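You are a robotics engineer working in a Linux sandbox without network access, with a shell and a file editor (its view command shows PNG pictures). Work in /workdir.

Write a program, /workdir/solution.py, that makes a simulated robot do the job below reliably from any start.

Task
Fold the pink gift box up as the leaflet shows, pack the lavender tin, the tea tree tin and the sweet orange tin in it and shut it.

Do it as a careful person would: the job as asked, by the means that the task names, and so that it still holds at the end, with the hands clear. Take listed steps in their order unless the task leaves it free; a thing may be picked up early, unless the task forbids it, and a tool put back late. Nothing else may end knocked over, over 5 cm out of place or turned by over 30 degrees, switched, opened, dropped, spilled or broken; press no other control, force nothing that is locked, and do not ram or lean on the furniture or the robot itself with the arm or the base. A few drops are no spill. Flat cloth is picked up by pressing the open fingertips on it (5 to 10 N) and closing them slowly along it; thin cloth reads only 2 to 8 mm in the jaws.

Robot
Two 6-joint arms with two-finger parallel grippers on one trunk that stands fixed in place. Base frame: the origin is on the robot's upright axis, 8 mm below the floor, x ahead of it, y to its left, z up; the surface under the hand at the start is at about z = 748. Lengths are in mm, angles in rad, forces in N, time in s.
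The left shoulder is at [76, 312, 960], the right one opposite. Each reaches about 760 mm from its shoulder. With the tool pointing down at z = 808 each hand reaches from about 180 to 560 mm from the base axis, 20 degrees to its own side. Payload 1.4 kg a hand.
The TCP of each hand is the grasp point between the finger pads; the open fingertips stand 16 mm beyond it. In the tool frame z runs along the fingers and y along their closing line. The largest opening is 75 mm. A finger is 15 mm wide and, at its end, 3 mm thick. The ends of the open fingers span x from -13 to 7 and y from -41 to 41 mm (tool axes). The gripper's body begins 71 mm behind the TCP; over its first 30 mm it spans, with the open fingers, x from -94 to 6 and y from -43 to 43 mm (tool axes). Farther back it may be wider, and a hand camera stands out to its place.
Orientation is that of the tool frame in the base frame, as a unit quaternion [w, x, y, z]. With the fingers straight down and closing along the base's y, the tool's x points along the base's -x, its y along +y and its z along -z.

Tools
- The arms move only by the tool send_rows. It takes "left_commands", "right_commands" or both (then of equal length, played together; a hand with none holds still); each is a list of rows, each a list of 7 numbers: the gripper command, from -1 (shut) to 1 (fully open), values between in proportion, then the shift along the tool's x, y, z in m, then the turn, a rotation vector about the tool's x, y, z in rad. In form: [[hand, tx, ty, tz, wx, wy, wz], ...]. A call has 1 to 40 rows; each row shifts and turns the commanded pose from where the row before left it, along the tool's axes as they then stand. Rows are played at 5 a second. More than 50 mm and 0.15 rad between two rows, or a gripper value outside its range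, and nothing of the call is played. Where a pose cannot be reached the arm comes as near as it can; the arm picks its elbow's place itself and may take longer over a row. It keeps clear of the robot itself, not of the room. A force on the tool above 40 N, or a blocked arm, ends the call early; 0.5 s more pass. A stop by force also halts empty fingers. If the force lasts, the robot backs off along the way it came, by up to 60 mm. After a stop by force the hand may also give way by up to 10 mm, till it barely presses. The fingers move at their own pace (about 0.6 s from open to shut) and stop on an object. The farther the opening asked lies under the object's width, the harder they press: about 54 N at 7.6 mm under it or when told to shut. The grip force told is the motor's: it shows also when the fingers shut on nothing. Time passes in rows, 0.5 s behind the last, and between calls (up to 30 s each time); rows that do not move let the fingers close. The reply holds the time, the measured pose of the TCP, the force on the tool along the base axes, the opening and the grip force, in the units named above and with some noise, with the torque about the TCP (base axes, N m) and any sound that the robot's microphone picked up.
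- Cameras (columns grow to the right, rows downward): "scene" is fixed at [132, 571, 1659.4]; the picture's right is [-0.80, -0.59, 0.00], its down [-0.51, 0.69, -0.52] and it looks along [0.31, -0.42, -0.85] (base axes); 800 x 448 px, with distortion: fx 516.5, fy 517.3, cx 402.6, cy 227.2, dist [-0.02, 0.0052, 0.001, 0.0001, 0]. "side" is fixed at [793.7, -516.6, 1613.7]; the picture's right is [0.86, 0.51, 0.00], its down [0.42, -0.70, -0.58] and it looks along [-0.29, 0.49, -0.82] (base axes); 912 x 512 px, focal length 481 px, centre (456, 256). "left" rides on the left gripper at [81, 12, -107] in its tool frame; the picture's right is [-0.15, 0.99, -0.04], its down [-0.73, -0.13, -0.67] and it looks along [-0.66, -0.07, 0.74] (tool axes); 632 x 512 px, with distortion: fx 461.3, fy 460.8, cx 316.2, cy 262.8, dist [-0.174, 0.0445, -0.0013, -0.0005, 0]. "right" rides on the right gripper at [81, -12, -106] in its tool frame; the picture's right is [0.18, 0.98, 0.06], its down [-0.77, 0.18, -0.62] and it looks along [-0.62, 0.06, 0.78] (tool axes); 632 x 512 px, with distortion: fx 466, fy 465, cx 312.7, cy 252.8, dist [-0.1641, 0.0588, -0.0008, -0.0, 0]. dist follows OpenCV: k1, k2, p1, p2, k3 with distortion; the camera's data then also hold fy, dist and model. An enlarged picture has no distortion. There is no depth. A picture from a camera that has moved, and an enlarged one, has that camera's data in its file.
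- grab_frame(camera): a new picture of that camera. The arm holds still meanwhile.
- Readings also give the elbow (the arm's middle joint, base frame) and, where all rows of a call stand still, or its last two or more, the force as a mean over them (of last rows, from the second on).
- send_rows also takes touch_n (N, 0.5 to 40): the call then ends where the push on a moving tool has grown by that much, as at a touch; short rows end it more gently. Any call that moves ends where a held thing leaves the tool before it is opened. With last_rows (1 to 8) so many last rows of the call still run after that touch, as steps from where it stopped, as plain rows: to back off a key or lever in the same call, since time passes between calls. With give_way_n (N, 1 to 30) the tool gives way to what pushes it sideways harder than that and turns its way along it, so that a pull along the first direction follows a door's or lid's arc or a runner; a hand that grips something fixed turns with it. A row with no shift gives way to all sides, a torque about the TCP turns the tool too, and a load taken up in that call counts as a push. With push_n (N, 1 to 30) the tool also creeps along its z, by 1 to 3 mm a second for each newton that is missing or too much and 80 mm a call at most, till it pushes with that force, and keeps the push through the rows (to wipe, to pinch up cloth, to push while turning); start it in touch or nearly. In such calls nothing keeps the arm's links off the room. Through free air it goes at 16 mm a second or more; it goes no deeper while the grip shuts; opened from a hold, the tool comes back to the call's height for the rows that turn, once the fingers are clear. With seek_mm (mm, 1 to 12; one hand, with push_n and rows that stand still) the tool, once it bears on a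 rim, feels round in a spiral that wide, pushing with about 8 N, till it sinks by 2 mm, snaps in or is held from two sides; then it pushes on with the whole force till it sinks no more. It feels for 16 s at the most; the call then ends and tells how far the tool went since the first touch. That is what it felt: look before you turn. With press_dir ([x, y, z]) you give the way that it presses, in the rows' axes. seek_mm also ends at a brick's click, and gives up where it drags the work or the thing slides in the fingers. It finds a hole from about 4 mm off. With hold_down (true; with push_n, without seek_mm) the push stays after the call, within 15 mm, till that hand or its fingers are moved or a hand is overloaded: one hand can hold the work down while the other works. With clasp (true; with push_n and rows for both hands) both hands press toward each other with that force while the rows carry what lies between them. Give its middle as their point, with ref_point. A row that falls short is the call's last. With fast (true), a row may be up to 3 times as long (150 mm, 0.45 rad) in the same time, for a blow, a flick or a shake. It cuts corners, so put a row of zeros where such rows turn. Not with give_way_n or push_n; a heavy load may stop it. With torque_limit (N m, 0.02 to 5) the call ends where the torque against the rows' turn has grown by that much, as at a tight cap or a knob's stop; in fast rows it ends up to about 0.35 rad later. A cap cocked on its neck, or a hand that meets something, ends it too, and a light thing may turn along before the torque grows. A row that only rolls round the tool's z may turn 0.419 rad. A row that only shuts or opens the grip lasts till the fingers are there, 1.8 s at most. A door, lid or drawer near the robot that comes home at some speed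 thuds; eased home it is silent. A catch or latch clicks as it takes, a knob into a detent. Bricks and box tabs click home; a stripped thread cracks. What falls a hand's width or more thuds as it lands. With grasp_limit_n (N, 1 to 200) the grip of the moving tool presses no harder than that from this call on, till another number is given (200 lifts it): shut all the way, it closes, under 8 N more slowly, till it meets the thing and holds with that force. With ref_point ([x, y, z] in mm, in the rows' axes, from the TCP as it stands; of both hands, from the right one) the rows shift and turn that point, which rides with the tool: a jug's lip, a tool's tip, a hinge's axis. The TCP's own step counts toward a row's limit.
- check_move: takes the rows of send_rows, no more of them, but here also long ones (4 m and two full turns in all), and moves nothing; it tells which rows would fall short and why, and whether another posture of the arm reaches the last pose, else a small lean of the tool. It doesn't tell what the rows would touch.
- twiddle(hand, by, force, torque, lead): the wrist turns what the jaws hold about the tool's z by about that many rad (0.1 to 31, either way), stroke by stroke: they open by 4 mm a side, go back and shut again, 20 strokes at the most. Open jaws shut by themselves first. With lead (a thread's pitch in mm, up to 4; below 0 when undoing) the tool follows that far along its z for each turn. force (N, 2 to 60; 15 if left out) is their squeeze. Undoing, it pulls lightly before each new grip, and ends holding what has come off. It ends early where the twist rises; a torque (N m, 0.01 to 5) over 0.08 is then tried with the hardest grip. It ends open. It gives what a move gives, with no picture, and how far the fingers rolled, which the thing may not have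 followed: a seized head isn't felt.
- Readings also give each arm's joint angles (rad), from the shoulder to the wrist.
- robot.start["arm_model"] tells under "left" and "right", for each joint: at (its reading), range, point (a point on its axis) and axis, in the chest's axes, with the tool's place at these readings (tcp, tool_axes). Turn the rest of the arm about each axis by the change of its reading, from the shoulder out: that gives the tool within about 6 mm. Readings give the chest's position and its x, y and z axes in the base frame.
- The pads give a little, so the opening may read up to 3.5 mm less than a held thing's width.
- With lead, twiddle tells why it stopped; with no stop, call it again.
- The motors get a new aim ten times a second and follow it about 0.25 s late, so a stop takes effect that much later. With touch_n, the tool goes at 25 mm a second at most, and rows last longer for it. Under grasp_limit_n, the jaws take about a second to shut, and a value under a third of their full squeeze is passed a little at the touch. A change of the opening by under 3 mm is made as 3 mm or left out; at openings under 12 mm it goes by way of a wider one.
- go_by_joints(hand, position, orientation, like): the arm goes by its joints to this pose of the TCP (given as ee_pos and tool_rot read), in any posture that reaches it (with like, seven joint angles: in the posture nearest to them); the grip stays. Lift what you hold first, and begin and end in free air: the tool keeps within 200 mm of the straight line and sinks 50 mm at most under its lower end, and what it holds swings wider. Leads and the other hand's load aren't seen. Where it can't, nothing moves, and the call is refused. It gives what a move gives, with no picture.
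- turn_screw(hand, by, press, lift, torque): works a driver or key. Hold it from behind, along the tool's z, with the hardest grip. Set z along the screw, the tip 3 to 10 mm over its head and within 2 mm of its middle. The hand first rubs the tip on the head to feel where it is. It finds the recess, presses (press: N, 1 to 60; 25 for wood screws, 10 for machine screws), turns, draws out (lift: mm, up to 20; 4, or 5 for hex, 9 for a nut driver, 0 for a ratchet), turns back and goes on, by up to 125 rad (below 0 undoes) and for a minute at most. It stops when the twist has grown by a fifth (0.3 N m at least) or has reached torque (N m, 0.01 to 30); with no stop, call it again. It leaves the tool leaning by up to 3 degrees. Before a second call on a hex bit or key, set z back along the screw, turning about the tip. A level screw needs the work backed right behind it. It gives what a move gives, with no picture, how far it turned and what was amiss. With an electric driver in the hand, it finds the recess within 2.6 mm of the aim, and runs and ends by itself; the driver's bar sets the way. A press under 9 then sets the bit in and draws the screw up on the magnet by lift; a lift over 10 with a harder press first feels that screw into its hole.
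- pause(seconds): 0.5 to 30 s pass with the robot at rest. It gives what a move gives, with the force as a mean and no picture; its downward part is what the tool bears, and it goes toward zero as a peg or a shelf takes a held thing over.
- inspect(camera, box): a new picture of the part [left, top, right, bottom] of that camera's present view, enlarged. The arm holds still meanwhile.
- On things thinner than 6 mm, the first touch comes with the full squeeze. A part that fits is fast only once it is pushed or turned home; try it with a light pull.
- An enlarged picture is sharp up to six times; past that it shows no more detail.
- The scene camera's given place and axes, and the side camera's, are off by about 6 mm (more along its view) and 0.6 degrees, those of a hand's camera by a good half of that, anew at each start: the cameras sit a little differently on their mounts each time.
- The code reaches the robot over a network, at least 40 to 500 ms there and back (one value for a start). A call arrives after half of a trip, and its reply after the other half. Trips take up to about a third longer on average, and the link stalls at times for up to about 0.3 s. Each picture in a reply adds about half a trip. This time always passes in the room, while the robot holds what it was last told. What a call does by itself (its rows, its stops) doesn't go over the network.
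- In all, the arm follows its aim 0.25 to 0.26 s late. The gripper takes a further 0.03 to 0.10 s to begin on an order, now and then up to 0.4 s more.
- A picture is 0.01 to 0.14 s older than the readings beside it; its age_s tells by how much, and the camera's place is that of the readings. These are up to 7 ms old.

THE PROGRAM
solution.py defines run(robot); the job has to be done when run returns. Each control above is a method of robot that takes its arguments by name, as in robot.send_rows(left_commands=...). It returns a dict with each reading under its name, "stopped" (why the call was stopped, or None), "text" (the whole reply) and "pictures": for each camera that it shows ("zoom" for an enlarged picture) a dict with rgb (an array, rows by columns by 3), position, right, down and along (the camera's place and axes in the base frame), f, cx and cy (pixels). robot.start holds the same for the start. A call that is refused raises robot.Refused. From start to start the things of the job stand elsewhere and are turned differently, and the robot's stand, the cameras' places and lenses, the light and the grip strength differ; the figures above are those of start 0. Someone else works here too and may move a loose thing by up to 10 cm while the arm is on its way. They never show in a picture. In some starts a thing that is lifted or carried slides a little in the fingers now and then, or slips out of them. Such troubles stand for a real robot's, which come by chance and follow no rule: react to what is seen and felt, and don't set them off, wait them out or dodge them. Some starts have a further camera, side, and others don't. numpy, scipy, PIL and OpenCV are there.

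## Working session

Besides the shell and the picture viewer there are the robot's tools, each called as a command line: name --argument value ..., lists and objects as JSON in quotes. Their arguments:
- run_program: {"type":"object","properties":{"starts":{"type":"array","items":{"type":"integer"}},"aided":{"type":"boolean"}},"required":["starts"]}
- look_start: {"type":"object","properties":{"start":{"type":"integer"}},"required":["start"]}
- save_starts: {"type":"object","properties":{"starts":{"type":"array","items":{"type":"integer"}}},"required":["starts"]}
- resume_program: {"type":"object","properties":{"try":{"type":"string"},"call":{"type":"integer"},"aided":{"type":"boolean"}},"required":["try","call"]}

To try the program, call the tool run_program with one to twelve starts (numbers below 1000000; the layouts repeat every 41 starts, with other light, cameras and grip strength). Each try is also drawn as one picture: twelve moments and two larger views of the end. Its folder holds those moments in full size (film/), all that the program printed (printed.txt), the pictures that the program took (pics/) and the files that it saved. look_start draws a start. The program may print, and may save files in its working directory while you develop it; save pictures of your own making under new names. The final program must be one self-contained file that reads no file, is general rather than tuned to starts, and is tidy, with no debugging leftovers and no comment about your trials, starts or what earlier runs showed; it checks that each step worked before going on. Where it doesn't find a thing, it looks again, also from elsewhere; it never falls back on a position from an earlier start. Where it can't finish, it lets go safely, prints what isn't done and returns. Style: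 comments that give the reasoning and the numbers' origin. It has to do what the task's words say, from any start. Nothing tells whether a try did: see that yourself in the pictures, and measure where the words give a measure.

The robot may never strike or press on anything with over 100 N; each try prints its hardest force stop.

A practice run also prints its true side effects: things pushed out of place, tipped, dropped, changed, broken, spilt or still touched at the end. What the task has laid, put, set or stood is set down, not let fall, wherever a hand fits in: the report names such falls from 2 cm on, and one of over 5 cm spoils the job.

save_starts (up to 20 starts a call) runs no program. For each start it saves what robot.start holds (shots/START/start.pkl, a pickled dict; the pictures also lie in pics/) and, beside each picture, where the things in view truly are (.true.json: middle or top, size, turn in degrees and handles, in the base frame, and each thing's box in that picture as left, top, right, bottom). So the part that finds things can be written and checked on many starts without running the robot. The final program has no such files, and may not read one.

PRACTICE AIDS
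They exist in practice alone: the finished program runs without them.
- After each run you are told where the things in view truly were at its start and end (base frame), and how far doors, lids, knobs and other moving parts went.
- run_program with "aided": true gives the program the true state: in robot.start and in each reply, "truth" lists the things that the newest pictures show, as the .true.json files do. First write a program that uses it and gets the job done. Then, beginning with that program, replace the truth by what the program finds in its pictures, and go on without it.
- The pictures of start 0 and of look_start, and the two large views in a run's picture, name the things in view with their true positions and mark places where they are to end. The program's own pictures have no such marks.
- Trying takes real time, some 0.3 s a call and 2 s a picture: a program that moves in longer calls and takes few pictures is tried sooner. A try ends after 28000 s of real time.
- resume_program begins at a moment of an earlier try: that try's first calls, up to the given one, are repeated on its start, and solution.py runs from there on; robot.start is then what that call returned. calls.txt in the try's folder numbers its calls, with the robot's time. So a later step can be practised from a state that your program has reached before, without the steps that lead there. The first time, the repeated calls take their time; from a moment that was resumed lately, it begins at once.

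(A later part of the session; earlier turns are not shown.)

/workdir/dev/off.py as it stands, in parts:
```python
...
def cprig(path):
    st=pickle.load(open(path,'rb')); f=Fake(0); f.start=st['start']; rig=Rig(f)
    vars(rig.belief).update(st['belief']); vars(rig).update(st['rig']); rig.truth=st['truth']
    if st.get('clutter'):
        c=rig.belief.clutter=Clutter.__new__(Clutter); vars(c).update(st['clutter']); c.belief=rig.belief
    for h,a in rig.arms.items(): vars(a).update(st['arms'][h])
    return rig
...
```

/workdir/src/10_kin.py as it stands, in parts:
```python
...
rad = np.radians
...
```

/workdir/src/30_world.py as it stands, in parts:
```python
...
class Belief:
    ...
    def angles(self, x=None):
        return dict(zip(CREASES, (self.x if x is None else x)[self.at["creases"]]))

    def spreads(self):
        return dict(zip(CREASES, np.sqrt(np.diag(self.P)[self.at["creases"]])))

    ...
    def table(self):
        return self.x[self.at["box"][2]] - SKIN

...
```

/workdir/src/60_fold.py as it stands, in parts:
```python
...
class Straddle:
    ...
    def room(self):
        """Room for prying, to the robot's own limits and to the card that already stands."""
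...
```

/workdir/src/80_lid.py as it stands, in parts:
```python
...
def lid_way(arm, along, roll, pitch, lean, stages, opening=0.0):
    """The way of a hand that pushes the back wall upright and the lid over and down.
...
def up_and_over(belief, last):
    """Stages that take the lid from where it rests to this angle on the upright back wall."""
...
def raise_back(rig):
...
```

```bash
cd /workdir && cat dev/sum.sh dev/det.sh; dev/sum.sh 100_start18 | tail -50 | cut -c1-220
```

```text
#!/bin/bash
# dev/sum.sh RUNDIR [from-call] [to-call]: compact log
awk -v a=${2:-0} -v b=${3:-99999} '/^[0-9]/{on=($1>=a && $1<=b)} on' /workdir/runs/$1/log.txt | grep -v "^##\|^END" | sed 's/ obs\[/[/; s/\] at /] /; s/ score / #/; s/ (the readings are.*//; s/; the commanded pose.*//; s/stopped in row/row/; s/.attempt., .perform., .perform., .spy.,//' | awk '/^[0-9]/{printf "\n%s", $0; next} {sub(/^ *[0-9]+ [0-9]+s/,""); sub(/ e\([^)]*\)/,""); gsub(/  +/," "); printf " %s", substr($0,1,150)}'; echo
#!/bin/bash
# dev/det.sh RUNDIR from to [exclude-regex]
awk -v a=$2 -v b=$3 '$1+0>0{on=($1+0>=a && $1+0<=b)} on' /workdir/runs/$1/detail.txt | grep -Ev "${4:-CHECK}" | sed 's/F 0.0,0.0,0.0 //; s/F 0.0,0.0,/Fz /' | cut -c1-170

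71 DRAG 395,-135,205 #22 [4] 418,-122,204
94 DRAG 395,-135,204 #22 [4] 400,-129,204
115 RAISE_PANEL s- 163 0 #22 [9] 398,-130,204 s-=18
147 RAISE_PANEL s- 163 0 #22 [9] 378,-141,205 s-=31^61
179 RAISE_PANEL s- 163 0 #22 [9] 375,-144,205 s-=80^137
211 RAISE_PANEL s- 173 0 #21 [9] 370,-146,205 s-=88^145 fe-=-10 be-=-11
243 RAISE_PANEL s+ 163 0 #12 [11] 367,-147,205
275 RAISE_PANEL s+ 163 1 #12 [11] 373,-147,206 s+=24^51
311 RAISE_PANEL s+ 163 1 #15 [11] 372,-147,206 s+=81^119
347 RAISE_PANEL s+ 173 1 #18 [11] 372,-149,206 s+=89^146 fe+=-11 be+=-12
383 CARRY 385,-135,178 () #24 [4] 387,-134,178
402 FOLD_EAR fe+ #13 [11] 388,-137,179 fe+=87
450 FOLD_EAR fe- #11 [11] 389,-136,179 fe-=89
500 FOLD_EAR be+ #27 [13] 389,-136,179 be+=88
550 FOLD_EAR be- #30 [11] 390,-138,179 be-=88
602 RAISE_PANEL inner 50 0 #16 [9] 391,-145,179 top=-1/14^36 inner=17/1^15 fe-=92/78
632 ROLL_FRONT #20  !! 690 row 4 (left hand): the held thing left the tool  !! 692 row 2 (left hand): the held thing left the tool  !! 720 heard: click, click [9] 390,-149,179 front=90 top=77/80^99 inner=103/99^109 fe+=9
744 PRESS_FRONT #22 [20] 390,-151,180 top=50/89 inner=56/90
786 RAISE_PANEL w+ 156 0 #12 [11] 395,-150,181 w+=30
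818 RAISE_PANEL w+ 156 0 #18 [11] 396,-150,181 w+=90^154
852 RAISE_PANEL w- 156 0 #22 [9] 378,-145,178 w-=24^57
882 RAISE_PANEL w- 156 0 #22 [9] 376,-144,178 inner=64/90 w-=90^145
914 RAISE_PANEL flap 121 0 #20 [16] 378,-124,177 flap=28^64
951 RAISE_PANEL flap 121 0 #18 [11] 378,-124,177 flap=73^127
983 CARRY 405,-150,170 () #25 [4] 409,-150,170
1004 LIFT_BACK #12 [11] 409,-150,170 back=14^24
1052 CARRY 385,-120,178 () #25 [4] 388,-123,178
1071 RAISE_BACK #-170 TROUBLE the hands have no room for that ['attempt', 'perform', 'perform'] [4] 388,-122,178
1080 RAISE_BACK #-170 TROUBLE the hands have no room for that ['attempt', 'perform', 'perform'] [4] 388,-123,178
1089 CARRY 395,-180,178 () #25 [4] 396,-181,178 top=50/86 inner=64/93
1108 RAISE_BACK #-169 TROUBLE the hands have no room for that ['attempt', 'perform', 'perform'] [4] 396,-180,178
1117 CARRY 385,-120,182 () #25 [4] 386,-121,182
1136 RAISE_BACK #-168 TROUBLE the hands have no room for that ['attempt', 'perform', 'perform'] [4] 387,-122,182 TROUBLE 4 tries did not do it ['work', 'f', 'fold_back', 'achieve'] [4] 386,-121,182
1153 RAISE_BACK #-170 TROUBLE the hands have no room for that ['attempt', 'perform', 'perform'] [4] 386,-121,182
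1162 RAISE_BACK #-171 TROUBLE the hands have no room for that ['attempt', 'perform', 'perform'] [4] 385,-121,182
1171 CARRY 395,-180,182 () #25 [4] 397,-182,182
1188 RAISE_BACK #-174 TROUBLE the hands have no room for that ['attempt', 'perform', 'perform'] [4] 396,-182,182
1197 CARRY 385,-120,178 () #25 [4] 386,-120,178
1216 RAISE_BACK #-171 TROUBLE the hands have no room for that ['attempt', 'perform', 'perform'] [4] 388,-120,178 TROUBLE 4 tries did not do it ['work', 'f', 'fold_back', 'achieve'] [4] 386,-120,178
1233 RAISE_BACK #-170 TROUBLE the hands have no room for that ['attempt', 'perform', 'perform'] [4] 387,-120,178
1242 RAISE_BACK #-171 TROUBLE the hands have no room for that ['attempt', 'perform', 'perform'] [4] 387,-120,178
1251 CARRY 395,-180,178 () #25 [4] 396,-181,178 top=50/84
1268 RAISE_BACK #-169 TROUBLE the hands have no room for that ['attempt', 'perform', 'perform'] [4] 396,-181,178
1277 CARRY 385,-120,178 () #25 [4] 388,-123,178 inner=64/96
1294 RAISE_BACK #-171 TROUBLE the hands have no room for that ['attempt', 'perform', 'perform'] [4] 389,-123,178 TROUBLE 4 tries did not do it ['work', 'f', 'fold_back', 'achieve'] UNDONE ['raising the back wall', 'packi
```

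```bash
cd /workdir && cat src/80_lid.py
```

```text
LID_MOMENT = 190.0      # N mm, from pushing the lid over
LID_SPAN = 50.0         # mm between the fingers that stand on the lid
PIN = 13.0              # N with which the rear one of them pins the box to the table
PIN_LEVER = 10.5        # mm from the crease; any farther out, and that force alone would drive the lid down
TUCK = 4.8              # N bend the flap far enough in to pass the front wall
SHUT = {"back": (88, 3), "lid": (90, 10), "flap": (88, 0), "wing+": (90, 0), "wing-": (90, 0),
        "back ear+": (90, 0), "back ear-": (90, 0)}
AJAR = {"back": (50, 8), "lid": (35, 20), "flap": (60, 20)}


def lift_way(arm, along, roll, pitch, backs):
    """The way of a hand that pinches the flap and so raises the lid and the back wall."""
    panel = PANELS["flap"]
    spot = panel.pivot + 24 * panel.outward + along * X
    axes = about(2, pitch) @ frame(-panel.outward, roll * X)
    poses = [arm.belief.panel_pose("flap", dict(back=back, lid=min(0.6 * back, rad(10)))) for back in backs]
    return Way(arm, [(R @ spot + t, R @ axes) for R, t in poses], np.outer(np.minimum(6 * backs, 1.5), Z),
               10 * abs(pitch), 30.0)


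def lift_back(rig):
    belief = rig.belief
    backs = np.linspace(belief.angles()["back"], rad(40), 16)
    choices = list(itertools.product(rig.arms.values(), (-30, 0, 30), (1, -1), rad([-30, -15, 0, 15, 30])))
    ways = [lift_way(*choice, backs[::3]) for choice in choices]
    spots = grid((-55, -28, 0, 28, 55), (-15, 0, 15))
    score, number, spot, axes = plan_pair(rig, ways, spots, 0.02 * np.abs(spots[:, 0]) - 0.1 * spots[:, 1],
                                          belief.card())
    yield score
    arm = ways[number].arm
    park(rig, arm)
    hold(rig, rig.other(arm), spot, axes, 16)
    come_over(rig, arm, ways[number].tips[0], ways[number].axes[0], 30.0)
    glance(rig, arm)
    way = lift_way(*choices[number], np.r_[backs, [backs[-1]] * 12, np.linspace(backs[-1], sprung(backs[-1]), 8)])
    sink(rig, arm, way.tips[0], way.axes[0])
    belief.doubt(["back", "lid", "flap"], [8, 3, 6])
    shut(rig, arm, 20)
    follow(rig, way)
    rig.move(arm, [arm.goal], np.zeros(3), 30.0)
    belief.expect("back", sprung(backs[-1]), 8)
    park(rig, arm)
    let_go(rig, rig.other(arm))


def lid_way(arm, along, roll, pitch, lean, stages, opening=0.0):
    """The way of a hand that pushes the back wall upright and the lid over and down.

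    Each stage gives the back wall's angle, the lid's, and the share of the push that is due;
    below zero, the hand stands off by 12 mm a unit.
    """
    hand, wall, lid, steps = Straddle(arm, "back", along, roll, pitch), LID_Y - WALL_Y, FLAP_Y - LID_Y, []
    for back, bend, share in stages:
        # The lid's front edge lies on the finger's back at first, later its face on the fingertip.
        out = np.exp(1j * (back + bend))
        lever = np.interp(back + bend, [1.3, 1.9], [lid - 18, PIN_LEVER + LID_SPAN + 3])
        edge = wall * np.exp(1j * back) + (lid - 1j * SKIN) * out
        slope = max(back + bend, np.pi / 2 + lean + 0.17)
        tip = edge - (lid - lever) * np.exp(1j * slope) + 3.1 * np.exp(1j * lean) - 12 * min(share, 0)
        push = (max(share, 0) * np.interp(bend, [0.2, 0.4], [PANELS["back"].moment / (lever + wall), LID_MOMENT / lever])
                * (1j - np.interp(back + bend, [0.3, 1.2], [1.0, 0.2])) * out)
        steps.append((hand.pose(tip, lean, opening / 2), hand.force(-push.real, -push.imag)))
    return Way(arm, *zip(*steps), 15 * abs(pitch) + 0.03 * abs(along), opening)


def tuck_way(arm, along, axes, stages):
    """The way of a fingertip that pushes the flap in; stages give the lid's angle, the flap's and the push."""
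    belief, steps = arm.belief, []
    for lid, flap, force in stages:
        R, t = belief.panel_pose("flap", dict(back=rad(89), lid=lid, flap=flap))
        corner = axes @ (np.clip(3 * R[:, 2] @ axes, -1, 1) * [7, 3.1, 0])
        tip = R @ [along, FLAP_Y + 29, -SKIN] + t - corner
        tip[2] = max(tip[2], belief.table() + TOP_Y - WALL_Y + 6 + standing(axes)[2])
        # Square to the flap, the push would drive the lid down; friction lets it point higher.
        steps.append(((tip, axes), force * (R[:, 2] - np.interp(flap, rad([85, 106]), [0.45, 0.15]) * R[:, 1])))
    return Way(arm, *zip(*steps))


def press_way(arm, along, roll, pitch, stages):
    """The way of a hand that stands square on the lid; stages give its angle and the push ahead and down.

    The finger by the crease pins the box to the table, and the other one gives the lid the hand's angle.
    """
    hand, middle = Straddle(arm, "back", along, roll, pitch), PIN_LEVER + LID_SPAN / 2 - 1j * SKIN
    poses = [hand.pose(1j * (LID_Y - WALL_Y + middle * np.exp(1j * lid)), lid - np.pi / 2) for lid, _, _ in stages]
    return Way(arm, poses, [hand.force(*push) for _, *push in stages], 15 * abs(pitch) + 0.03 * abs(along), LID_SPAN)


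def follow_both(rig, *ways):
    rig.play({way.arm: way.arm.steps(way.arm.joints(way.tips, way.axes)[0], way.forces) for way in ways})


def up_and_over(belief, last):
    """Stages that take the lid from where it rests to this angle on the upright back wall."""
    back, lid = belief.angles()["back"], belief.angles()["lid"]
    bent = max(lid, rad(10))
    return ([(back, lid, share) for share in (-2.3, -1.2, -0.4, 0)]
            + [(angle, bent, min(0.5 + angle - back, 1)) for angle in np.arange(back, np.pi / 2, 0.07)]
            + [(np.pi / 2, angle, 1) for angle in np.r_[bent:last:0.07, max(bent, last)]])


def raise_back(rig):
    belief = rig.belief
    stages = up_and_over(belief, 0)
    stages += stages[-1:] * 12 + [(rad(a), rad(6), (a - 46) / 80) for a in range(88, 30, -4)]
    choices = list(itertools.product(rig.arms.values(), (-30, 0, 30), (1, -1), rad([-30, -15, 0, 15, 30]),
                                     rad([-35, -20])))
    ways = [lid_way(*choice, stages[::4]) for choice in choices]
    card = np.r_[belief.card(), belief.card(carried("lid"), dict(back=np.pi / 2, lid=rad(15)))]
    spots = grid((-55, -28, 0, 28, 55), (-20, -5))
    score, number, spot, axes = plan_pair(rig, ways, spots, 0.05 * np.abs(spots[:, 0]), card)
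    yield score
    arm = ways[number].arm
    park(rig, arm)
    hold(rig, rig.other(arm), spot, axes, 16)
    come_over(rig, arm, ways[number].tips[0], ways[number].axes[0])
    glance(rig, arm)
    way = lid_way(*choices[number], stages)
    sink(rig, arm, way.tips[0], way.axes[0])
    belief.doubt(["back", "lid"], [15, 6])
    follow(rig, way)
    belief.expect("back", rad(45), 15)
    park(rig, arm)
    let_go(rig, rig.other(arm))


def lead(arm):
    """How far a fingertip is beyond its goal, towards the back of the box."""
    return (arm.pose()[0] - arm.pose(arm.goal)[0]) @ arm.belief.box_pose()[1][:, 1]


def tuck_flap(rig, choice, along, axes):
    """Bend the flap in with one fingertip while the other hand lowers the lid, until it is behind the wall."""
    arm, finger, flap, lid = choice[0], rig.other(choice[0]), rig.belief.angles()["flap"], rad(58)

    def both(stages):
        """The hand on the lid takes up the tuck, and 3 N more keep the back wall upright."""
        presses = [(lid, push + 1.5 + 2 * share, 6 + (PIN - 6) * share) for lid, _, push in stages
                   for share in [1 if lid > rad(60) else min(push / TUCK, 1)]]
        follow_both(rig, tuck_way(finger, along, axes, stages), press_way(*choice, presses))

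    before, more = lead(arm), 0.0
    follow_both(rig, press_way(*choice, np.linspace((rad(50), 1.5, 3), (lid, 1.5, 6), 5)))
    start = tuck_way(finger, along, axes, [(lid, flap - 0.25, 0)]).tips[0]
    rig.travel(finger, finger.line([(start - 25 * rig.belief.box_pose()[1] @ Y, axes), (start, axes)]))
    path = np.r_[np.linspace((lid, flap - 0.1), (lid, rad(108)), 12), np.linspace((lid, rad(108)), rad([72, 106]), 6)]
    for part in path.reshape(-1, 3, 2):
        both(np.c_[part, np.interp(part[:, 1], [flap - 0.05, flap + 0.05, rad(106)], [0, 2.5 + more, TUCK + more])])
        if finger.pose()[0][2] > finger.pose(finger.goal)[0][2] + 10:
            both(np.linspace((*part[-1], TUCK), (rad(50), flap - 0.3, 0), 6))
            raise Failed("the flap stands on the front wall")       # pressing on would unfold it
        # The arm gives 5 mm a newton, and a flap that is bent too far no longer holds the lid.
        more = np.clip(more - 0.15 * (lead(finger) - lead(arm) + before), -2.5, 3)
    both([(rad(75), rad(105), TUCK + more), (rad(77), rad(95), 3), (rad(79), rad(85), 0), (rad(80), rad(55), 0)])


def level_lid(rig, choice, first):
    """Turn the lid down till it lies level: nothing stops it there, and only the flap's friction holds it."""
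    follow_both(rig, press_way(*choice, np.linspace((first, 3.5, PIN), (rad(91), 3.5, PIN), 8)))
    rig.wait(5)
    let_go(rig, choice[0])


def lid_choices(rig):
    return list(itertools.product(rig.arms.values(), (-30, 0, 30), (1, -1), rad([-30, -15, 0, 15, 30])))


def close_lid(rig):
    belief, choices, lean = rig.belief, lid_choices(rig), rad(-40)
    over, back = up_and_over(belief, np.pi / 2 + lean), belief.box_pose()[1] @ Y
    ways = [lid_way(*choice, lean, over[::4], LID_SPAN) + press_way(*choice, [(rad(60), 9, PIN), (rad(80), 9, PIN)])
            for choice in choices]
    card = np.concatenate([belief.card(carried("lid"), dict(back=np.pi / 2, lid=rad(a))) for a in (0, 20, 35, 50)])
    spots = grid((-50, -25, 0, 25, 50), [3.6 - WALL_Y]) + (TOP_Y - WALL_Y + 1) * Z
    score, number, spot, axes = plan_pair(rig, ways, spots, 0.1 * np.abs(spots[:, 0]), card,
                                          [(0 * Z, -11 * Z), (12 * back + 30 * Z, TUCK * back)])
    yield score
    choice, arm = choices[number], ways[number].arm
    holder = rig.other(arm)
    park(rig, arm)
    hold(rig, holder, spot, axes, 11)       # pressed harder, it slips off the narrow top of the wall
    come_over(rig, arm, ways[number].tips[0], ways[number].axes[0], LID_SPAN)
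    glance(rig, arm)
    way = lid_way(*choice, lean, over, LID_SPAN)
    sink(rig, arm, way.tips[0], way.axes[0])
    belief.outcomes = [SHUT, AJAR]
    follow(rig, way, counter=1.0)
    rig.move(holder, [holder.goal] * 3, np.outer([0.6, 0.25, 0], holder.force))
    tip = holder.pose(holder.goal)[0]
    rig.travel(holder, holder.line([(tip + 6 * Z - 5 * back, axes), (tip + 12 * Z - 35 * back, axes)]))
    tuck_flap(rig, choice, spot[0], axes)
    park(rig, holder)
    level_lid(rig, choice, rad(80))


def lid_slope(belief):
    """How far the lid has come over from standing upright."""
    return belief.angles()["back"] + belief.angles()["lid"] - np.pi / 2


def press_lid(rig):
    """Take a lid whose flap is in the rest of the way down."""
    choices, first = lid_choices(rig), lid_slope(rig.belief)
    stages = [(first, 0, 0), (first, 1, 5), (first, 2, 10), (first, 3.5, PIN)]
    ways = [press_way(*choice, stages) for choice in choices]
    scores = [worth(way.room()[0].min()) - way.price for way in ways]
    yield max(scores)
    choice, way = choices[np.argmax(scores)], ways[np.argmax(scores)]
    park(rig, rig.other(way.arm))
    come_over(rig, way.arm, way.tips[0], way.axes[0], LID_SPAN)
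    glance(rig, way.arm)
    way = press_way(*choice, stages)
    sink(rig, way.arm, way.tips[0] + 5 * Z, way.axes[0])
    rig.belief.outcomes = [SHUT, AJAR]
    follow_both(rig, way)
    level_lid(rig, choice, first)
```

```bash
cd /workdir && cat src/50_plan.py src/65_push.py; cat dev/off.py | head -60; cat runs/100_start18/cps.txt | tail -20
```

```text
# ---------------------------------------------------------------------------
# Choosing how to hold a hand
# ---------------------------------------------------------------------------

# Balls (x, y, z, radius) that cover the arm, fitted to where check_move reports a meeting.
TOOL_BALLS = np.array(
    [[-8, 0, -18, 14], [-12, 0, -45, 20], [-50, 0, -55, 18], [-44, 0, -110, 32], [-44, 0, -143, 28],
     [-44, 0, -169, 35], [86, 0, -112, 24], [45, 0, -114, 10]]
    + [[x, y, -80, 14] for x in (-6, -44, -84) for y in (-32, 32)]
    + [[x, y, -60, 16] for x in (-8, -80) for y in (-14, 14)], float)
FINGER_BALLS = np.r_[np.zeros((len(TOOL_BALLS) - 4, 3)), [-Y, Y, -Y, Y]] / 2    # shift per mm of opening
HAND_BALLS = np.r_[TOOL_BALLS, [[x, side * y, z, r] for x, y, z, r in ((0, 2, 10, 7), (-14, 6, -25, 14))
                                for side in (-1, 1)]]
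HAND_SHIFTS = np.r_[FINGER_BALLS, FINGER_BALLS[-4:]]
WRIST_BALLS = np.array([[-70, 0, -3, 48], [-45, 0, -41, 28], [0, 0, -72, 51]], float)
FOREARM_BALLS = np.array([[0, 0, 0, 54], [-52, 0, 25, 56], [-55, 0, 85, 44], [-58, 0, 140, 38],
                          [-60, 0, 195, 40]], float)
RADII = np.r_[np.r_[TOOL_BALLS, WRIST_BALLS, FOREARM_BALLS][:, 3], 50]       # the last: upper arm
SHELF_FRONT, SHELF_LOW, SHELF_HIGH = 162, 777, 858      # the robot's own base plate


def balls(chain, q, opening):
    """Middles of the balls at joint angles q."""
    p, R = chain.forward(q)
    links = chain.links(q)
    fore, wrist = (about(2, q[..., 0]) @ about(1, q[..., 1:last].sum(-1)) for last in (3, 4))
    return np.concatenate([p[..., None, :] + (TOOL_BALLS[:, :3] + opening * FINGER_BALLS) @ R.swapaxes(-1, -2),
                           links[..., 3:, :] + WRIST_BALLS[:, :3] @ wrist.swapaxes(-1, -2),
                           links[..., 1:2, :] + FOREARM_BALLS[:, :3] @ fore.swapaxes(-1, -2),
                           0.3 * links[..., :1, :] + 0.7 * links[..., 1:2, :]], axis=-2)


def arm_gap(first, second):
    """Least distance between two arms' balls."""
    square = ((first ** 2).sum(-1)[..., None] + (second ** 2).sum(-1)[..., None, :]
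              - 2 * first @ second.swapaxes(-1, -2))
    return (np.sqrt(np.maximum(square, 0)) - RADII[:, None] - RADII).min((-1, -2))


def body_gap(chain, centres):
    """Least distance of an arm's balls from the base plate and the trunk, and of its hand's from its shoulder."""
    height = np.maximum(np.maximum(centres[..., 2] - SHELF_HIGH, SHELF_LOW - centres[..., 2]), 0)
    shelf = np.hypot(np.maximum(centres[..., 0] - SHELF_FRONT, 0), height) - RADII
    trunk = np.linalg.norm(centres[..., :2], axis=-1) - RADII
    shoulder = np.linalg.norm((centres - chain.base)[..., :2], axis=-1) - RADII - 85
    return np.minimum(np.minimum(shelf, trunk).min(-1), shoulder[..., :len(TOOL_BALLS)].min(-1))


def hand_gap(points, tips, axes, opening=0.0):
    """Least distance from the points to the hand, for each pose of its fingertip."""
    local = (points - tips[..., None, :]).astype(np.float32) @ axes.astype(np.float32)
    x, y, back = local[..., 0], np.abs(local[..., 1]), -local[..., 2]
    thickness = np.clip(0.415 * back - 3.5, 3.1 + 0.175 * back, 24)
    finger = np.max([-back, back - 90, x - 7, -0.83 * (x + 7 + 0.68 * back),
                     opening / 2 - y - 50 * (opening == 0), 0.95 * (y - opening / 2 - thickness)], axis=0)
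    body = np.max([72 - back, back - 215, x - 7, -94 - x, y - 43], axis=0)
    camera = np.sqrt((x - 86) ** 2 + y ** 2 + (back - 128) ** 2) - 26
    return np.minimum(np.minimum(finger, body), camera).min(-1)


def standing(axes):
    """From the shut fingertips' lowest corner to their middle."""
    return (axes @ (np.clip(5 * axes[..., 2, :], -1, 1) * [7, 3.1, 0])[..., None])[..., 0]


def leeway(arm, tips, axes, forces=np.zeros(3), opening=0.0, tray=True, bearing=0.0):
    """Room (mm) that poses leave to the robot's limits, the table and its clutter; and their balls.

    The robot checks the commanded pose, which a pressing arm lags well behind, so both count.
    """
    chain, belief, opening = arm.chain, arm.belief, np.asarray(opening, float)[..., None, None]
    q, room = arm.joints(tips, axes)
    command = arm.loaded(q, forces, bearing)
    room = np.minimum(room, np.minimum(command - chain.low + [0, 0, 0.1, 0, 0, 0], chain.high - command).min(-1))
    centres = balls(chain, np.stack([q, command], axis=-2), opening[..., None])
    above = (centres[..., 0, 3:, 2] - RADII[3:]).min(-1) - belief.table()
    rooms = [250 * room - 8, body_gap(chain, centres).min(-1) - 6, 1.5 * above - 6]
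    rooms += [100 * np.linalg.norm(q - posture, axis=-1) - 3 for posture in arm.shunned]
    if belief.clutter:
        hand = tips[..., None, :] + (HAND_BALLS[:, :3] + opening * HAND_SHIFTS) @ axes.swapaxes(-1, -2)
        rooms.append((belief.clutter.gap(hand, tray) - HAND_BALLS[:, 3]).min(-1))
    return np.min(rooms, axis=0), centres


def orientations(directions, rolls, spread):
    """Tool axes spread evenly over the ways of pointing down, to a lean whose cosine is 1 - spread."""
    number = np.arange(directions)[:, None]
    tilt, heading = np.arccos(1 - spread * number / directions), number * np.pi * (3 - 5 ** 0.5)
    roll = np.arange(rolls) * 2 * np.pi / rolls
    return (about(2, heading) @ about(1, np.pi - tilt) @ about(2, roll + heading)).reshape(-1, 3, 3)


# A finger that is pressed down while it leans far onto its back digs into the card.
ORIENTATIONS = np.array([axes for axes in orientations(70, 12, 0.58) if abs(axes[2, 1]) < 0.6])
HOVER = 115.0           # fingertips travel this high over the table


def free_height(belief):
    return max(belief.table() + HOVER, belief.card()[:, 2].max() + 30)


def hover(arm, tip, axes):
    """A place in free air over the tip: above all the card, or else as near to that as the arm reaches."""
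    card, inward = arm.belief.card(), unit((arm.chain.base - tip) * [1, 1, 0])
    lowest = max(arm.belief.table() + HOVER, tip[2] + 20)
    highest = max(free_height(arm.belief), lowest)
    shifts, heights = grid((0, 15, -15, 30, -30, 45, 60, 80), np.unique(np.linspace(lowest, highest, 4))).T[:2]
    places = tip + np.outer(shifts, inward) + np.outer(heights - tip[2], Z)
    room = np.minimum(leeway(arm, places, axes)[0], hand_gap(card, places, axes, arm.grip))
    return places[np.argmax(np.minimum(room, 25) - 0.1 * np.abs(shifts) + 0.2 * heights)]


def swing_gap(rig, arm, first, last):
    """Least room on a swing from one set of joint angles to another."""
    q = np.linspace(first, last, 14)
    p, axes = rig.belief.tool_pose(arm.hand, q)
    tips, centres, other = p + axes @ TIP, balls(arm.chain, q, arm.grip), rig.other(arm)
    others = balls(other.chain, np.array([other.goal, other.command]), other.grip)
    return min(arm_gap(centres[:, None], others).min(), body_gap(arm.chain, centres).min(),
               hand_gap(rig.belief.card(), tips, axes, arm.grip).min(),
               tips[:, 2].min() - rig.belief.table() - 70)


def swing_to(rig, arm, goal):
    """Take a hand from free air to these joint angles, by a detour where the way is tight."""
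    middle = (arm.goal + goal) / 2
    routes = [[goal], [middle - [0, 0.25, 0, 0, 0, 0], goal], [(middle + arm.rest()) / 2, goal],
              [arm.rest(), goal]]
    gaps = [min(swing_gap(rig, arm, a, b) for a, b in zip([arm.goal] + route, route)) for route in routes]
    for stop in routes[np.argmax(np.minimum(gaps, 25) - np.arange(len(routes)))]:
        rig.travel(arm, arm.swing(stop))


def rise(rig, arm):
    """Lift a hand straight off the work and on into free air."""
    tip, axes = arm.pose(arm.goal)
    top = hover(arm, tip, axes)
    if top[2] > tip[2] + 21:
        halfway = tip + (top - tip) * [0.25, 0.25, 0.5]
        rig.travel(arm, arm.line([(halfway, axes), (top, axes)]))


def come_over(rig, arm, tip, axes, opening=0.0):
    rise(rig, arm)
    arm.grip = opening
    swing_to(rig, arm, arm.joints(hover(arm, tip, axes), axes)[0])


def sink(rig, arm, tip, axes):
    """Lower a hand that hovers over the tip, slowing down at the end."""
    top = arm.pose(arm.goal)[0]
    way = [tip + (top - tip) * [0.25, 0.25, 0.5], tip + 5 * Z, tip]
    rig.travel(arm, arm.line([(place, axes) for place in way]))


def park(rig, arm):
    rise(rig, arm)
    if np.abs(arm.goal - arm.rest()).max() > 0.1:
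        swing_to(rig, arm, arm.rest())


def shut(rig, arm, force):
    """Close the fingers, which is slow under a limit, until they press on something."""
    for _ in range(6):
        rig.move(arm, [arm.goal], None, 0.0, grasp_limit_n=force)
        if arm.opening < EMPTY:
            raise Failed(f"the {arm.hand} fingers have closed on nothing")
        if arm.squeeze > 0.4 * force:
            return


def land(rig, arm, tip, axes):
    """Set the fingers down in this pose, where they must find something to stand on."""
    goals = arm.line([(tip, axes)], 3.5)
    rig.move(arm, np.r_[goals, goals[-1:]], np.r_[np.zeros((len(goals), 3)), [-2.5 * Z]])
    softness = arm.chain.tip_jacobian(arm.goal)[:, 2] @ arm.give(arm.goal, Z, 0.0)    # mm per N in free air
    for force in (5, 7.5):
        height = arm.pose()[0][2]
        rig.move(arm, [arm.goal], -force * Z)
        if height - arm.pose()[0][2] < 0.25 * 2.5 * softness and abs(height - tip[2]) < 9:
            arm.goal = arm.q + arm.slack()
            rig.belief.touched(arm.hand, arm.goal, tip[2] - rig.belief.table())
            return
    raise Failed(f"the {arm.hand} hand did not come down on the card")


class Holds:
    """The best few hundred ways for an arm to press on one of these spots, clear of the card.

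    Each duty is a shift from the spot and a force there, which the hand has to manage as it is turned.
    """

    def __init__(self, arm, spots, prices, card, duties):
        tips = spots[:, None] + standing(ORIENTATIONS)
        reach = arm.joints(tips, ORIENTATIONS)[1]
        spot, turn = np.nonzero(reach >= min(0.08, reach.max()))
        tips, axes = tips[spot, turn], ORIENTATIONS[turn]
        rooms, centres = zip(*(leeway(arm, tips + shift, axes, force) for shift, force in duties))
        room, centres = np.min(rooms, axis=0), np.stack(centres, axis=1)
        card = card[card[:, 2] > arm.belief.table() + 25][::2]
        if len(card):
            room = np.minimum(room, 2 * hand_gap(card, tips, axes) - 10)
        price = prices[spot] + 12 * (1 + axes[:, 2, 2])     # an upright hand presses more truly
        order = np.argsort(price - worth(room))
        good = max(np.sum(room > 5), 50)
        keep = order[:good:1 + good // 400]
        self.spot, self.axes, self.room, self.price, self.centres = (
            part[keep] for part in (spot, axes, room, price, centres.astype(np.float32)))

    def best(self, others):
        """Score, spot number and axes of the hold that best keeps off the other arm's balls."""
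        room = self.room
        for other in others.astype(np.float32):
            room = np.minimum(room, arm_gap(self.centres, other).min((1, 2)) - 12)
        score = worth(room) - self.price
        return score.max(), self.spot[score.argmax()], self.axes[score.argmax()]


def worth(room):
    """Room counts fully up to 15 mm and hardly beyond 40; a lack of it counts tenfold."""
    return np.interp(room, [-1000, 0, 15, 40], [-10000, 0, 15, 22])


def hold(rig, arm, spot, axes, force):
    """Press the box onto the table with the shut fingers."""
    come_over(rig, arm, rig.belief.on_panel("floor", spot), axes)
    glance(rig, arm)
    tip = rig.belief.on_panel("floor", spot) + standing(axes)
    sink(rig, arm, tip + 12 * Z, axes)
    land(rig, arm, tip, axes)
    rig.move(arm, [arm.goal] * 3, np.outer([0.5, 0.75, 1], -force * Z))
    rig.belief.nudged(2.0)


def let_go(rig, arm):
    """Take the push off a hand, so that it does not spring, and lift it."""
    rig.move(arm, [arm.goal] * 3, np.outer([0.6, 0.25, 0], arm.force))
    rise(rig, arm)


# ---------------------------------------------------------------------------
# Folds that take both hands: one holds the box down, the other pushes
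# ---------------------------------------------------------------------------

HOLD = 20.0             # N


class Way:
    """A hand's path: fingertips, tool axes and forces, with a price for what speaks against it."""

    def __init__(self, arm, poses, forces, price=0.0, opening=0.0):
        self.arm, self.price, self.opening = arm, price, opening
        self.tips, self.axes = map(np.array, zip(*poses))
        self.forces = np.broadcast_to(forces, self.tips.shape)

    def __getitem__(self, part):
        return Way(self.arm, zip(self.tips[part], self.axes[part]), self.forces[part], self.price,
                   self.opening[part] if np.ndim(self.opening) else self.opening)

    def __add__(self, rest):
        return Way(self.arm, zip(np.r_[self.tips, rest.tips], np.r_[self.axes, rest.axes]),
                   np.r_[self.forces, rest.forces], self.price,
                   np.r_[self.opening, rest.opening] if np.ndim(self.opening) else self.opening)

    def shifted(self, shift):
        return Way(self.arm, zip(self.tips + shift, self.axes), self.forces, self.price, self.opening)

    def room(self):
        return leeway(self.arm, self.tips, self.axes, self.forces, np.max(self.opening))


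def plan_pair(rig, ways, spots, prices, card, duties=((0 * Z, -HOLD * Z),)):
    """Choose one of the ways and a hold for the other hand: score, the way's number, spot, axes."""
    rooms = [way.room() for way in ways]
    scores = np.array([worth(room.min()) - way.price for way, (room, _) in zip(ways, rooms)])
    best = -np.inf, None, None, None
    for arm in {way.arm for way in ways}:
        places = rig.belief.on_panel("floor", spots)
        across = 0.03 * places[:, 1] * np.sign(arm.chain.base[1])       # arms had better not cross
        holds = Holds(rig.other(arm), places, prices + across - across.min(), card, duties)
        for number in [n for n in np.argsort(-scores) if ways[n].arm is arm][:10]:
            way, centres = ways[number], rooms[number][1]
            if scores[number] + worth(np.inf) < best[0]:
                break
            ends = np.c_[way.tips[[0, -1], :2], [rig.belief.table() + HOVER] * 2]
            score, spot, axes = holds.best(np.r_[centres[np.linspace(0, len(centres) - 1, 6).astype(int)],
                                                 leeway(arm, ends, way.axes[[0, -1]])[1]])
            if scores[number] + score > best[0]:
                best = scores[number] + score, number, spots[spot], axes
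    return best[0] - 12, *best[1:]      # so that it compares with one hand's score


def shove(rig, arm, goals, forces, grips=None, counter=0.5, **options):
    """Move a pushing hand, while the holding one counters that share of its level force."""
    holder = rig.other(arm)
    forces = np.broadcast_to(forces, (len(goals), 3))
    back = holder.force * Z - forces * [counter, counter, 0]
    rig.play({arm: arm.steps(goals, forces, grips), holder: holder.steps([holder.goal] * len(goals), back)},
             **options)


def follow(rig, way, **options):
    shove(rig, way.arm, way.arm.joints(way.tips, way.axes)[0], way.forces,
          way.opening if np.ndim(way.opening) else None, **options)


def ear_way(belief, name, arm, roll, pitch, angles, sides=rad(87)):
    """The way of a hand that pinches an ear from above and turns it about its crease.

    The folded side is softer than the ear's fresh crease, so a mere push would only tip it.
    It is held a little outward, which lifts the ear's lower edge clear of the floor.
    """
    panel, side = PANELS[name], PANELS[PANELS[name].parent]
    spot = side.pivot + 31 * side.outward + panel.pivot + 46 * panel.outward
    axes = about(2, pitch) @ frame(-side.outward, roll * panel.outward)
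    poses = [belief.panel_pose(name, {panel.parent: lean, name: angle}) for angle, lean in np.broadcast(angles, sides)]
    return Way(arm, [(R @ spot + t, R @ axes) for R, t in poses], np.zeros(3), 10 * abs(pitch))


def fold_ear(rig, name):
    belief = rig.belief
    now = belief.angles()[name]
    angles = np.linspace(now, rad(158), 19)
    choices, ways = [], []

    def jaws(angle):
        """Wide jaws catch the ear although the hand starts up to 25 degrees ahead of it."""
        return 32 + 80 * (angle - now)

    for choice in itertools.product(rig.arms.values(), (1, -1), rad([-24, -12, 0, 12, 24])):
        way = ear_way(belief, name, *choice, angles)
        free, wide = (leeway(way.arm, way.tips, way.axes, opening=opening)[0] > 5 for opening in (0, jaws(angles)))
        first = np.argmax(free & wide)
        last = first + np.argmin(np.r_[free[first:], False]) - 1
        if wide[first] and angles[first] < now + rad(25) and sprung(angles[last]) > min(now + rad(20), rad(85)):
            choices.append((*choice, angles[first:last + 1]))
            ways.append(ear_way(belief, name, *choices[-1]))
            ways[-1].price += np.interp(angles[-1] - angles[last], [0, 0.3, 3], [0, 12, 24]) + 10 * (angles[first] - now)
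    card = np.concatenate([belief.card()] + [belief.card([name], {name: angle}) for angle in angles[::6]])
    spots = grid((-70, -35, 0, 35, 70), (-145, -85, 0, 85, 150))
    score, number, spot, axes = plan_pair(rig, ways, spots, 0.02 * np.abs(spots[:, 0]), card)
    yield score
    arm, roll, pitch, angles = choices[number]
    park(rig, arm)
    hold(rig, rig.other(arm), spot, axes, 12)
    come_over(rig, arm, ways[number].tips[0], ways[number].axes[0], jaws(angles[0]))
    glance(rig, arm)
    back = np.linspace(angles[-1], max(sprung(angles[-1]), angles[0]), 7)
    # The side is left upright: if it leant outward, the front would later wedge it farther out.
    turn = np.r_[angles, [angles[-1]] * 12, back]
    sides = np.interp(np.arange(len(turn)) - len(angles), [0, 4], rad([87, 89.7]))
    way = ear_way(belief, name, arm, roll, pitch, turn, sides)
    sink(rig, arm, way.tips[0], way.axes[0])
    belief.doubt([name], 30)
    belief.doubt([PANELS[name].parent], 3)
    shut(rig, arm, 15)
    follow(rig, way)
    rig.move(arm, [arm.goal], None, 22.0)
    belief.outcomes = [{name: (np.degrees(back[-1]), 10)}, {name: (np.degrees(now) + 25, 25)}]
    park(rig, arm)
    let_go(rig, rig.other(arm))
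import sys,glob; sys.path.insert(0,'/workdir/dev')
import util,pickle,time
from PIL import Image
exec(''.join(open(f).read() for f in sorted(glob.glob('/workdir/src/*.py'))))
np.set_printoptions(precision=2,suppress=True,linewidth=200)
class Fake:
    Refused=Exception
    def __init__(s,n): s.start=util.start(n)
def offrig(n,box=True):
    rig=Rig(Fake(n))
    if box:
        t=util.truth(n)['pink gift box']; rig.belief.reset(rig.belief.at['box'],np.r_[t['centre'],rad(t['yaw'])],[.4,.4,.4,.006])
    return rig
def cprig(path):
    st=pickle.load(open(path,'rb')); f=Fake(0); f.start=st['start']; rig=Rig(f)
    vars(rig.belief).update(st['belief']); vars(rig).update(st['rig']); rig.truth=st['truth']
    if st.get('clutter'):
        c=rig.belief.clutter=Clutter.__new__(Clutter); vars(c).update(st['clutter']); c.belief=rig.belief
    for h,a in rig.arms.items(): vars(a).update(st['arms'][h])
    return rig
def iterviews(run,lo=0,hi=99999):
    p=f'/workdir/runs/{run}/'; start=pickle.load(open(p+'start.pkl','rb')); f=open(p+'views.pkl','rb')
    while True:
        try: d=pickle.load(f)
        except EOFError: break
        if d['n']>hi: break
        if lo<=d['n']:
            for k in('rgb','hidden'): d['view'][k]=cv2.imdecode(d['view'][k],-1)
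            b=Belief(start); b.x,b.P=d['x'].copy(),d['P'].copy(); v=View.__new__(View); vars(v).update(d['view']); v.belief=b
            v.smooth=cv2.GaussianBlur(v.rgb.astype(np.float32),(0,0),0.8); v.d=d; v.pink=pinkness(v.smooth); yield v
def loadviews(run,lo=0,hi=99999): return list(iterviews(run,lo,hi))
def truesync(v):
    b=v.belief; b.reset(b.at['box'][[0,1,3]],v.d['tbox'][[0,1,3]],[.4,.4,.003])
    for k in CREASES:
        if k in v.d['truth']: b.reset(b.crease(k),rad(v.d['truth'][k]['now']),0)
def P(*a): pass
D=P
def drawm(view):
    I=view.rgb.copy()
    for u,w in zip(*getattr(view,'matched',([],[]))): cv2.circle(I,(int(round(u[0])),int(round(u[1]))),1,(0,255,0) if w>.4 else (0,0,255),-1)
    return I
def sheet(ims,c=3,w=520,out='/workdir/pics/w.png'):
    ims=[Image.fromarray(i) for i in ims]; ims=[i.resize((w,int(w*i.height/i.width)),Image.LANCZOS) for i in ims]; h=max(i.height for i in ims)
    W=Image.new('RGB',(c*w,h*((len(ims)+c-1)//c)))
    for k,i in enumerate(ims): W.paste(i,(k%c*w,k//c*h))
    W.save(out)
def remask(v):
    if v.q is None: return v
    black=np.zeros(v.hidden.shape,np.uint8)
    for side in (1,-1):
        outline = np.r_[FINGER_OUTLINE + v.d['opening'][v.camera] / 2 * Y, [[7, 0, -60], [7, 0, -110], [7, 65, -110]]]
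        cv2.fillPoly(black, [np.int32(v.pixels(outline * [1, side, 1], v.mount(v.belief.x)))], 1)
    v.geo=black; v.hidden=v.hidden|cv2.dilate(cv2.erode(black,np.ones((9,9))),np.ones((19,19))); return v
def drawall(v):
    I=v.rgb.copy(); sk=Sketch(v,v.belief.x); m=sk.seen(NAMES)&v.shows(sk.lines[0]); f=edges_found(v,v.belief.x)
    for u,w in zip(sk.lines[0][m],f): cv2.circle(I,(int(round(u[0])),int(round(u[1]))),1,(0,255,0) if w>.4 else (0,0,255),-1)
    return I
744 744
786 786
818 818
852 852
882 882
914 914
951 951
983 983
1052 1052
1080 1080
1089 1089
1117 1117
1153 1153
1162 1162
1171 1171
1197 1197
1233 1233
1242 1242
1251 1251
1277 1277
```

```bash
cd /workdir/dev && cat > t1.py <<'E'
from off import *
for cp in (1052,1080):
    rig=cprig(f'/workdir/runs/100_start18/cp_{cp}.pkl'); belief=rig.belief
    print({k:round(np.degrees(v)) for k,v in belief.angles().items()}, {k:round(np.degrees(v),1) for k,v in belief.spreads().items()})
    for a in rig.arms.values(): print(len(a.shunned)); a.shunned=[]
    stages = up_and_over(belief, 0)
    stages += stages[-1:] * 12 + [(rad(a), rad(6), (a - 46) / 80) for a in range(88, 30, -4)]
    choices = list(itertools.product(rig.arms.values(), (-30, 0, 30), (1, -1), rad([-30, -15, 0, 15, 30]), rad([-35, -20])))
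    ways = [lid_way(*choice, stages[::4]) for choice in choices]
    r=[w.room()[0] for w in ways]; o=np.argsort([-x.min() for x in r])[:3]
    for i in o: print(choices[i][0].hand,choices[i][1:],r[i], ways[i].tips[:3,2]-belief.table())
    print(next(raise_back(rig)))
E
python3 t1.py; cat ../src/37_table.py | sed -n '50,100p'
```

```text
{'front': 89, 'top': 50, 'inner': 64, 'back': 14, 'lid': 0, 'flap': 73, 'side+': 90, 'side-': 90, 'front ear+': 90, 'front ear-': 90, 'back ear+': 86, 'back ear-': 86, 'wing+': 90, 'wing-': 90} {'front': np.float64(0.6), 'top': np.float64(0.0), 'inner': np.float64(3.1), 'back': np.float64(1.4), 'lid': np.float64(2.0), 'flap': np.float64(0.9), 'side+': np.float64(0.0), 'side-': np.float64(0.0), 'front ear+': np.float64(0.0), 'front ear-': np.float64(0.0), 'back ear+': np.float64(0.7), 'back ear-': np.float64(0.7), 'wing+': np.float64(0.7), 'wing-': np.float64(0.7)}
0
0
right (-30, 1, np.float64(0.0), np.float64(-0.3490658503988659)) [ 87.84 113.8  129.78 139.89 132.26 143.05 148.8  148.8  148.8  149.71 133.8  135.75 142.77] [20.8  38.51 77.81]
right (0, 1, np.float64(0.0), np.float64(-0.3490658503988659)) [ 86.23  96.55 117.06 119.07 123.96 135.49 145.48 145.48 145.48 141.78 128.62 120.53 119.48] [20.8  38.51 77.81]
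right (-30, 1, np.float64(0.2617993877991494), np.float64(-0.3490658503988659)) [ 80.25  87.28 101.77 114.41 120.8  134.16 143.07 143.07 143.07 141.15 126.33 116.37 110.79] [19.1  36.81 76.11]
-187.69799354477541
{'front': 88, 'top': 50, 'inner': 64, 'back': 14, 'lid': 0, 'flap': 73, 'side+': 90, 'side-': 90, 'front ear+': 90, 'front ear-': 90, 'back ear+': 86, 'back ear-': 86, 'wing+': 89, 'wing-': 91} {'front': np.float64(0.8), 'top': np.float64(0.0), 'inner': np.float64(3.1), 'back': np.float64(1.3), 'lid': np.float64(1.8), 'flap': np.float64(0.9), 'side+': np.float64(0.0), 'side-': np.float64(0.0), 'front ear+': np.float64(0.0), 'front ear-': np.float64(0.0), 'back ear+': np.float64(1.6), 'back ear-': np.float64(1.0), 'wing+': np.float64(0.8), 'wing-': np.float64(0.8)}
1
1
right (-30, 1, np.float64(0.0), np.float64(-0.3490658503988659)) [104.02 131.52 149.26 133.65 127.1  138.39 150.92 150.92 150.92 150.92 132.67 128.27 139.05] [19.23 37.62 77.05]
right (0, 1, np.float64(0.0), np.float64(-0.3490658503988659)) [101.04 106.67 123.19 120.98 123.73 132.56 141.37 141.37 141.37 141.37 129.73 122.5  122.39] [19.23 37.62 77.05]
right (-30, 1, np.float64(0.2617993877991494), np.float64(-0.3490658503988659)) [ 94.33  96.51 107.72 115.58 119.83 130.5  133.76 133.76 133.76 133.76 127.21 118.08 116.43] [17.53 35.92 75.35]
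-170.00054958873497
                      cv2.blur(np.abs(grey - cv2.GaussianBlur(grey, (0, 0), 2.5)), (9, 9))])


class Clutter:
    """A map of all that does not look like the table around the flat blank, and the table's edge."""

    CELL = 5
    LOW, TALL = 26.0, 80.0      # the tins on their tray, and a basket

    def __init__(self, views, tins):
        self.belief = views[0].belief
        origin, places = self.belief.box_pose()[0], table_grid(self.CELL, self.belief.table())
        away = self.distances(panel_at(self.belief.in_box(places)) >= 0)
        seen, bare = np.zeros((2,) + away.shape)
        for camera in {view.camera for view in views}:
            maps = [view.from_above(surface(view.smooth), self.CELL) for view in views if view.camera == camera]
            wood = np.median(np.concatenate([image[valid & (away > 8) & (away < 40)] for image, valid in maps]), 0)
            for image, valid in maps:
                seen += valid & (away > 12)
                bare += (valid & (away > 12) & (np.linalg.norm((image - wood)[..., :2], axis=2) < 0.09)
                         & (image[..., 2] < 0.008 + 1.5 * wood[2]))
        share = bare / np.maximum(seen, 1)
        near = (seen > 0) & (np.abs(places[..., 1] - origin[1]) < 450)
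        self.inward, self.edge = self.near_edge(places[near], share[near], origin)
        taken = (share < 0.3) & (away > 12) & (places @ self.inward > self.edge + 40)
        taken = cv2.morphologyEx(taken.astype(np.uint8), cv2.MORPH_OPEN, np.ones((5, 5))) > 0
        tray = np.min([np.linalg.norm(places - tin, axis=2) for tin in tins], axis=0) < 115
        self.tray, self.tall = self.distances(taken & tray), self.distances(taken & ~tray)

    def distances(self, mask):
        outside, inside = (cv2.distanceTransform(m.astype(np.uint8), cv2.DIST_L2, 5) for m in (~mask, mask))
        return self.CELL * np.minimum(outside - inside, 200)

    def near_edge(self, places, share, origin):
        """The straight line, between robot and box, before which the table's look ends most sharply."""
        lines = []
        for inward in about(2, rad(np.arange(-35, 36))) @ X:
            before = ((origin - places) @ inward / self.CELL).astype(int)
            count, total = (np.bincount(before[before >= 0], weights[before >= 0], 80)
                            for weights in (np.ones_like(share), share))
            profile = (total + 1) / (count + 3)
            lines += [(profile[i - 8:i].mean() - 1.5 * profile[i:i + 2].mean() - 0.5 * profile[i:i + 8].mean(),
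                       inward, origin @ inward - self.CELL * i) for i in range(12, 70)]
        return max(lines, key=lambda line: line[0])[1:]

    def gap(self, points, tray=True):
        """Distance of points from the clutter. Tall things may be 15 mm wider at their top."""
        cells = np.clip(((points[..., :2] - CORNER) / self.CELL + 0.5).astype(int), 0, np.array(self.tall.shape) - 1)
        cells, height = (cells[..., 0], cells[..., 1]), points[..., 2] - self.belief.table()
        gap = np.maximum(self.tall[cells] - np.minimum(height / 4, 15), height - self.TALL)
        return np.minimum(gap, np.maximum(self.tray[cells], height - self.LOW)) if tray else gap
```

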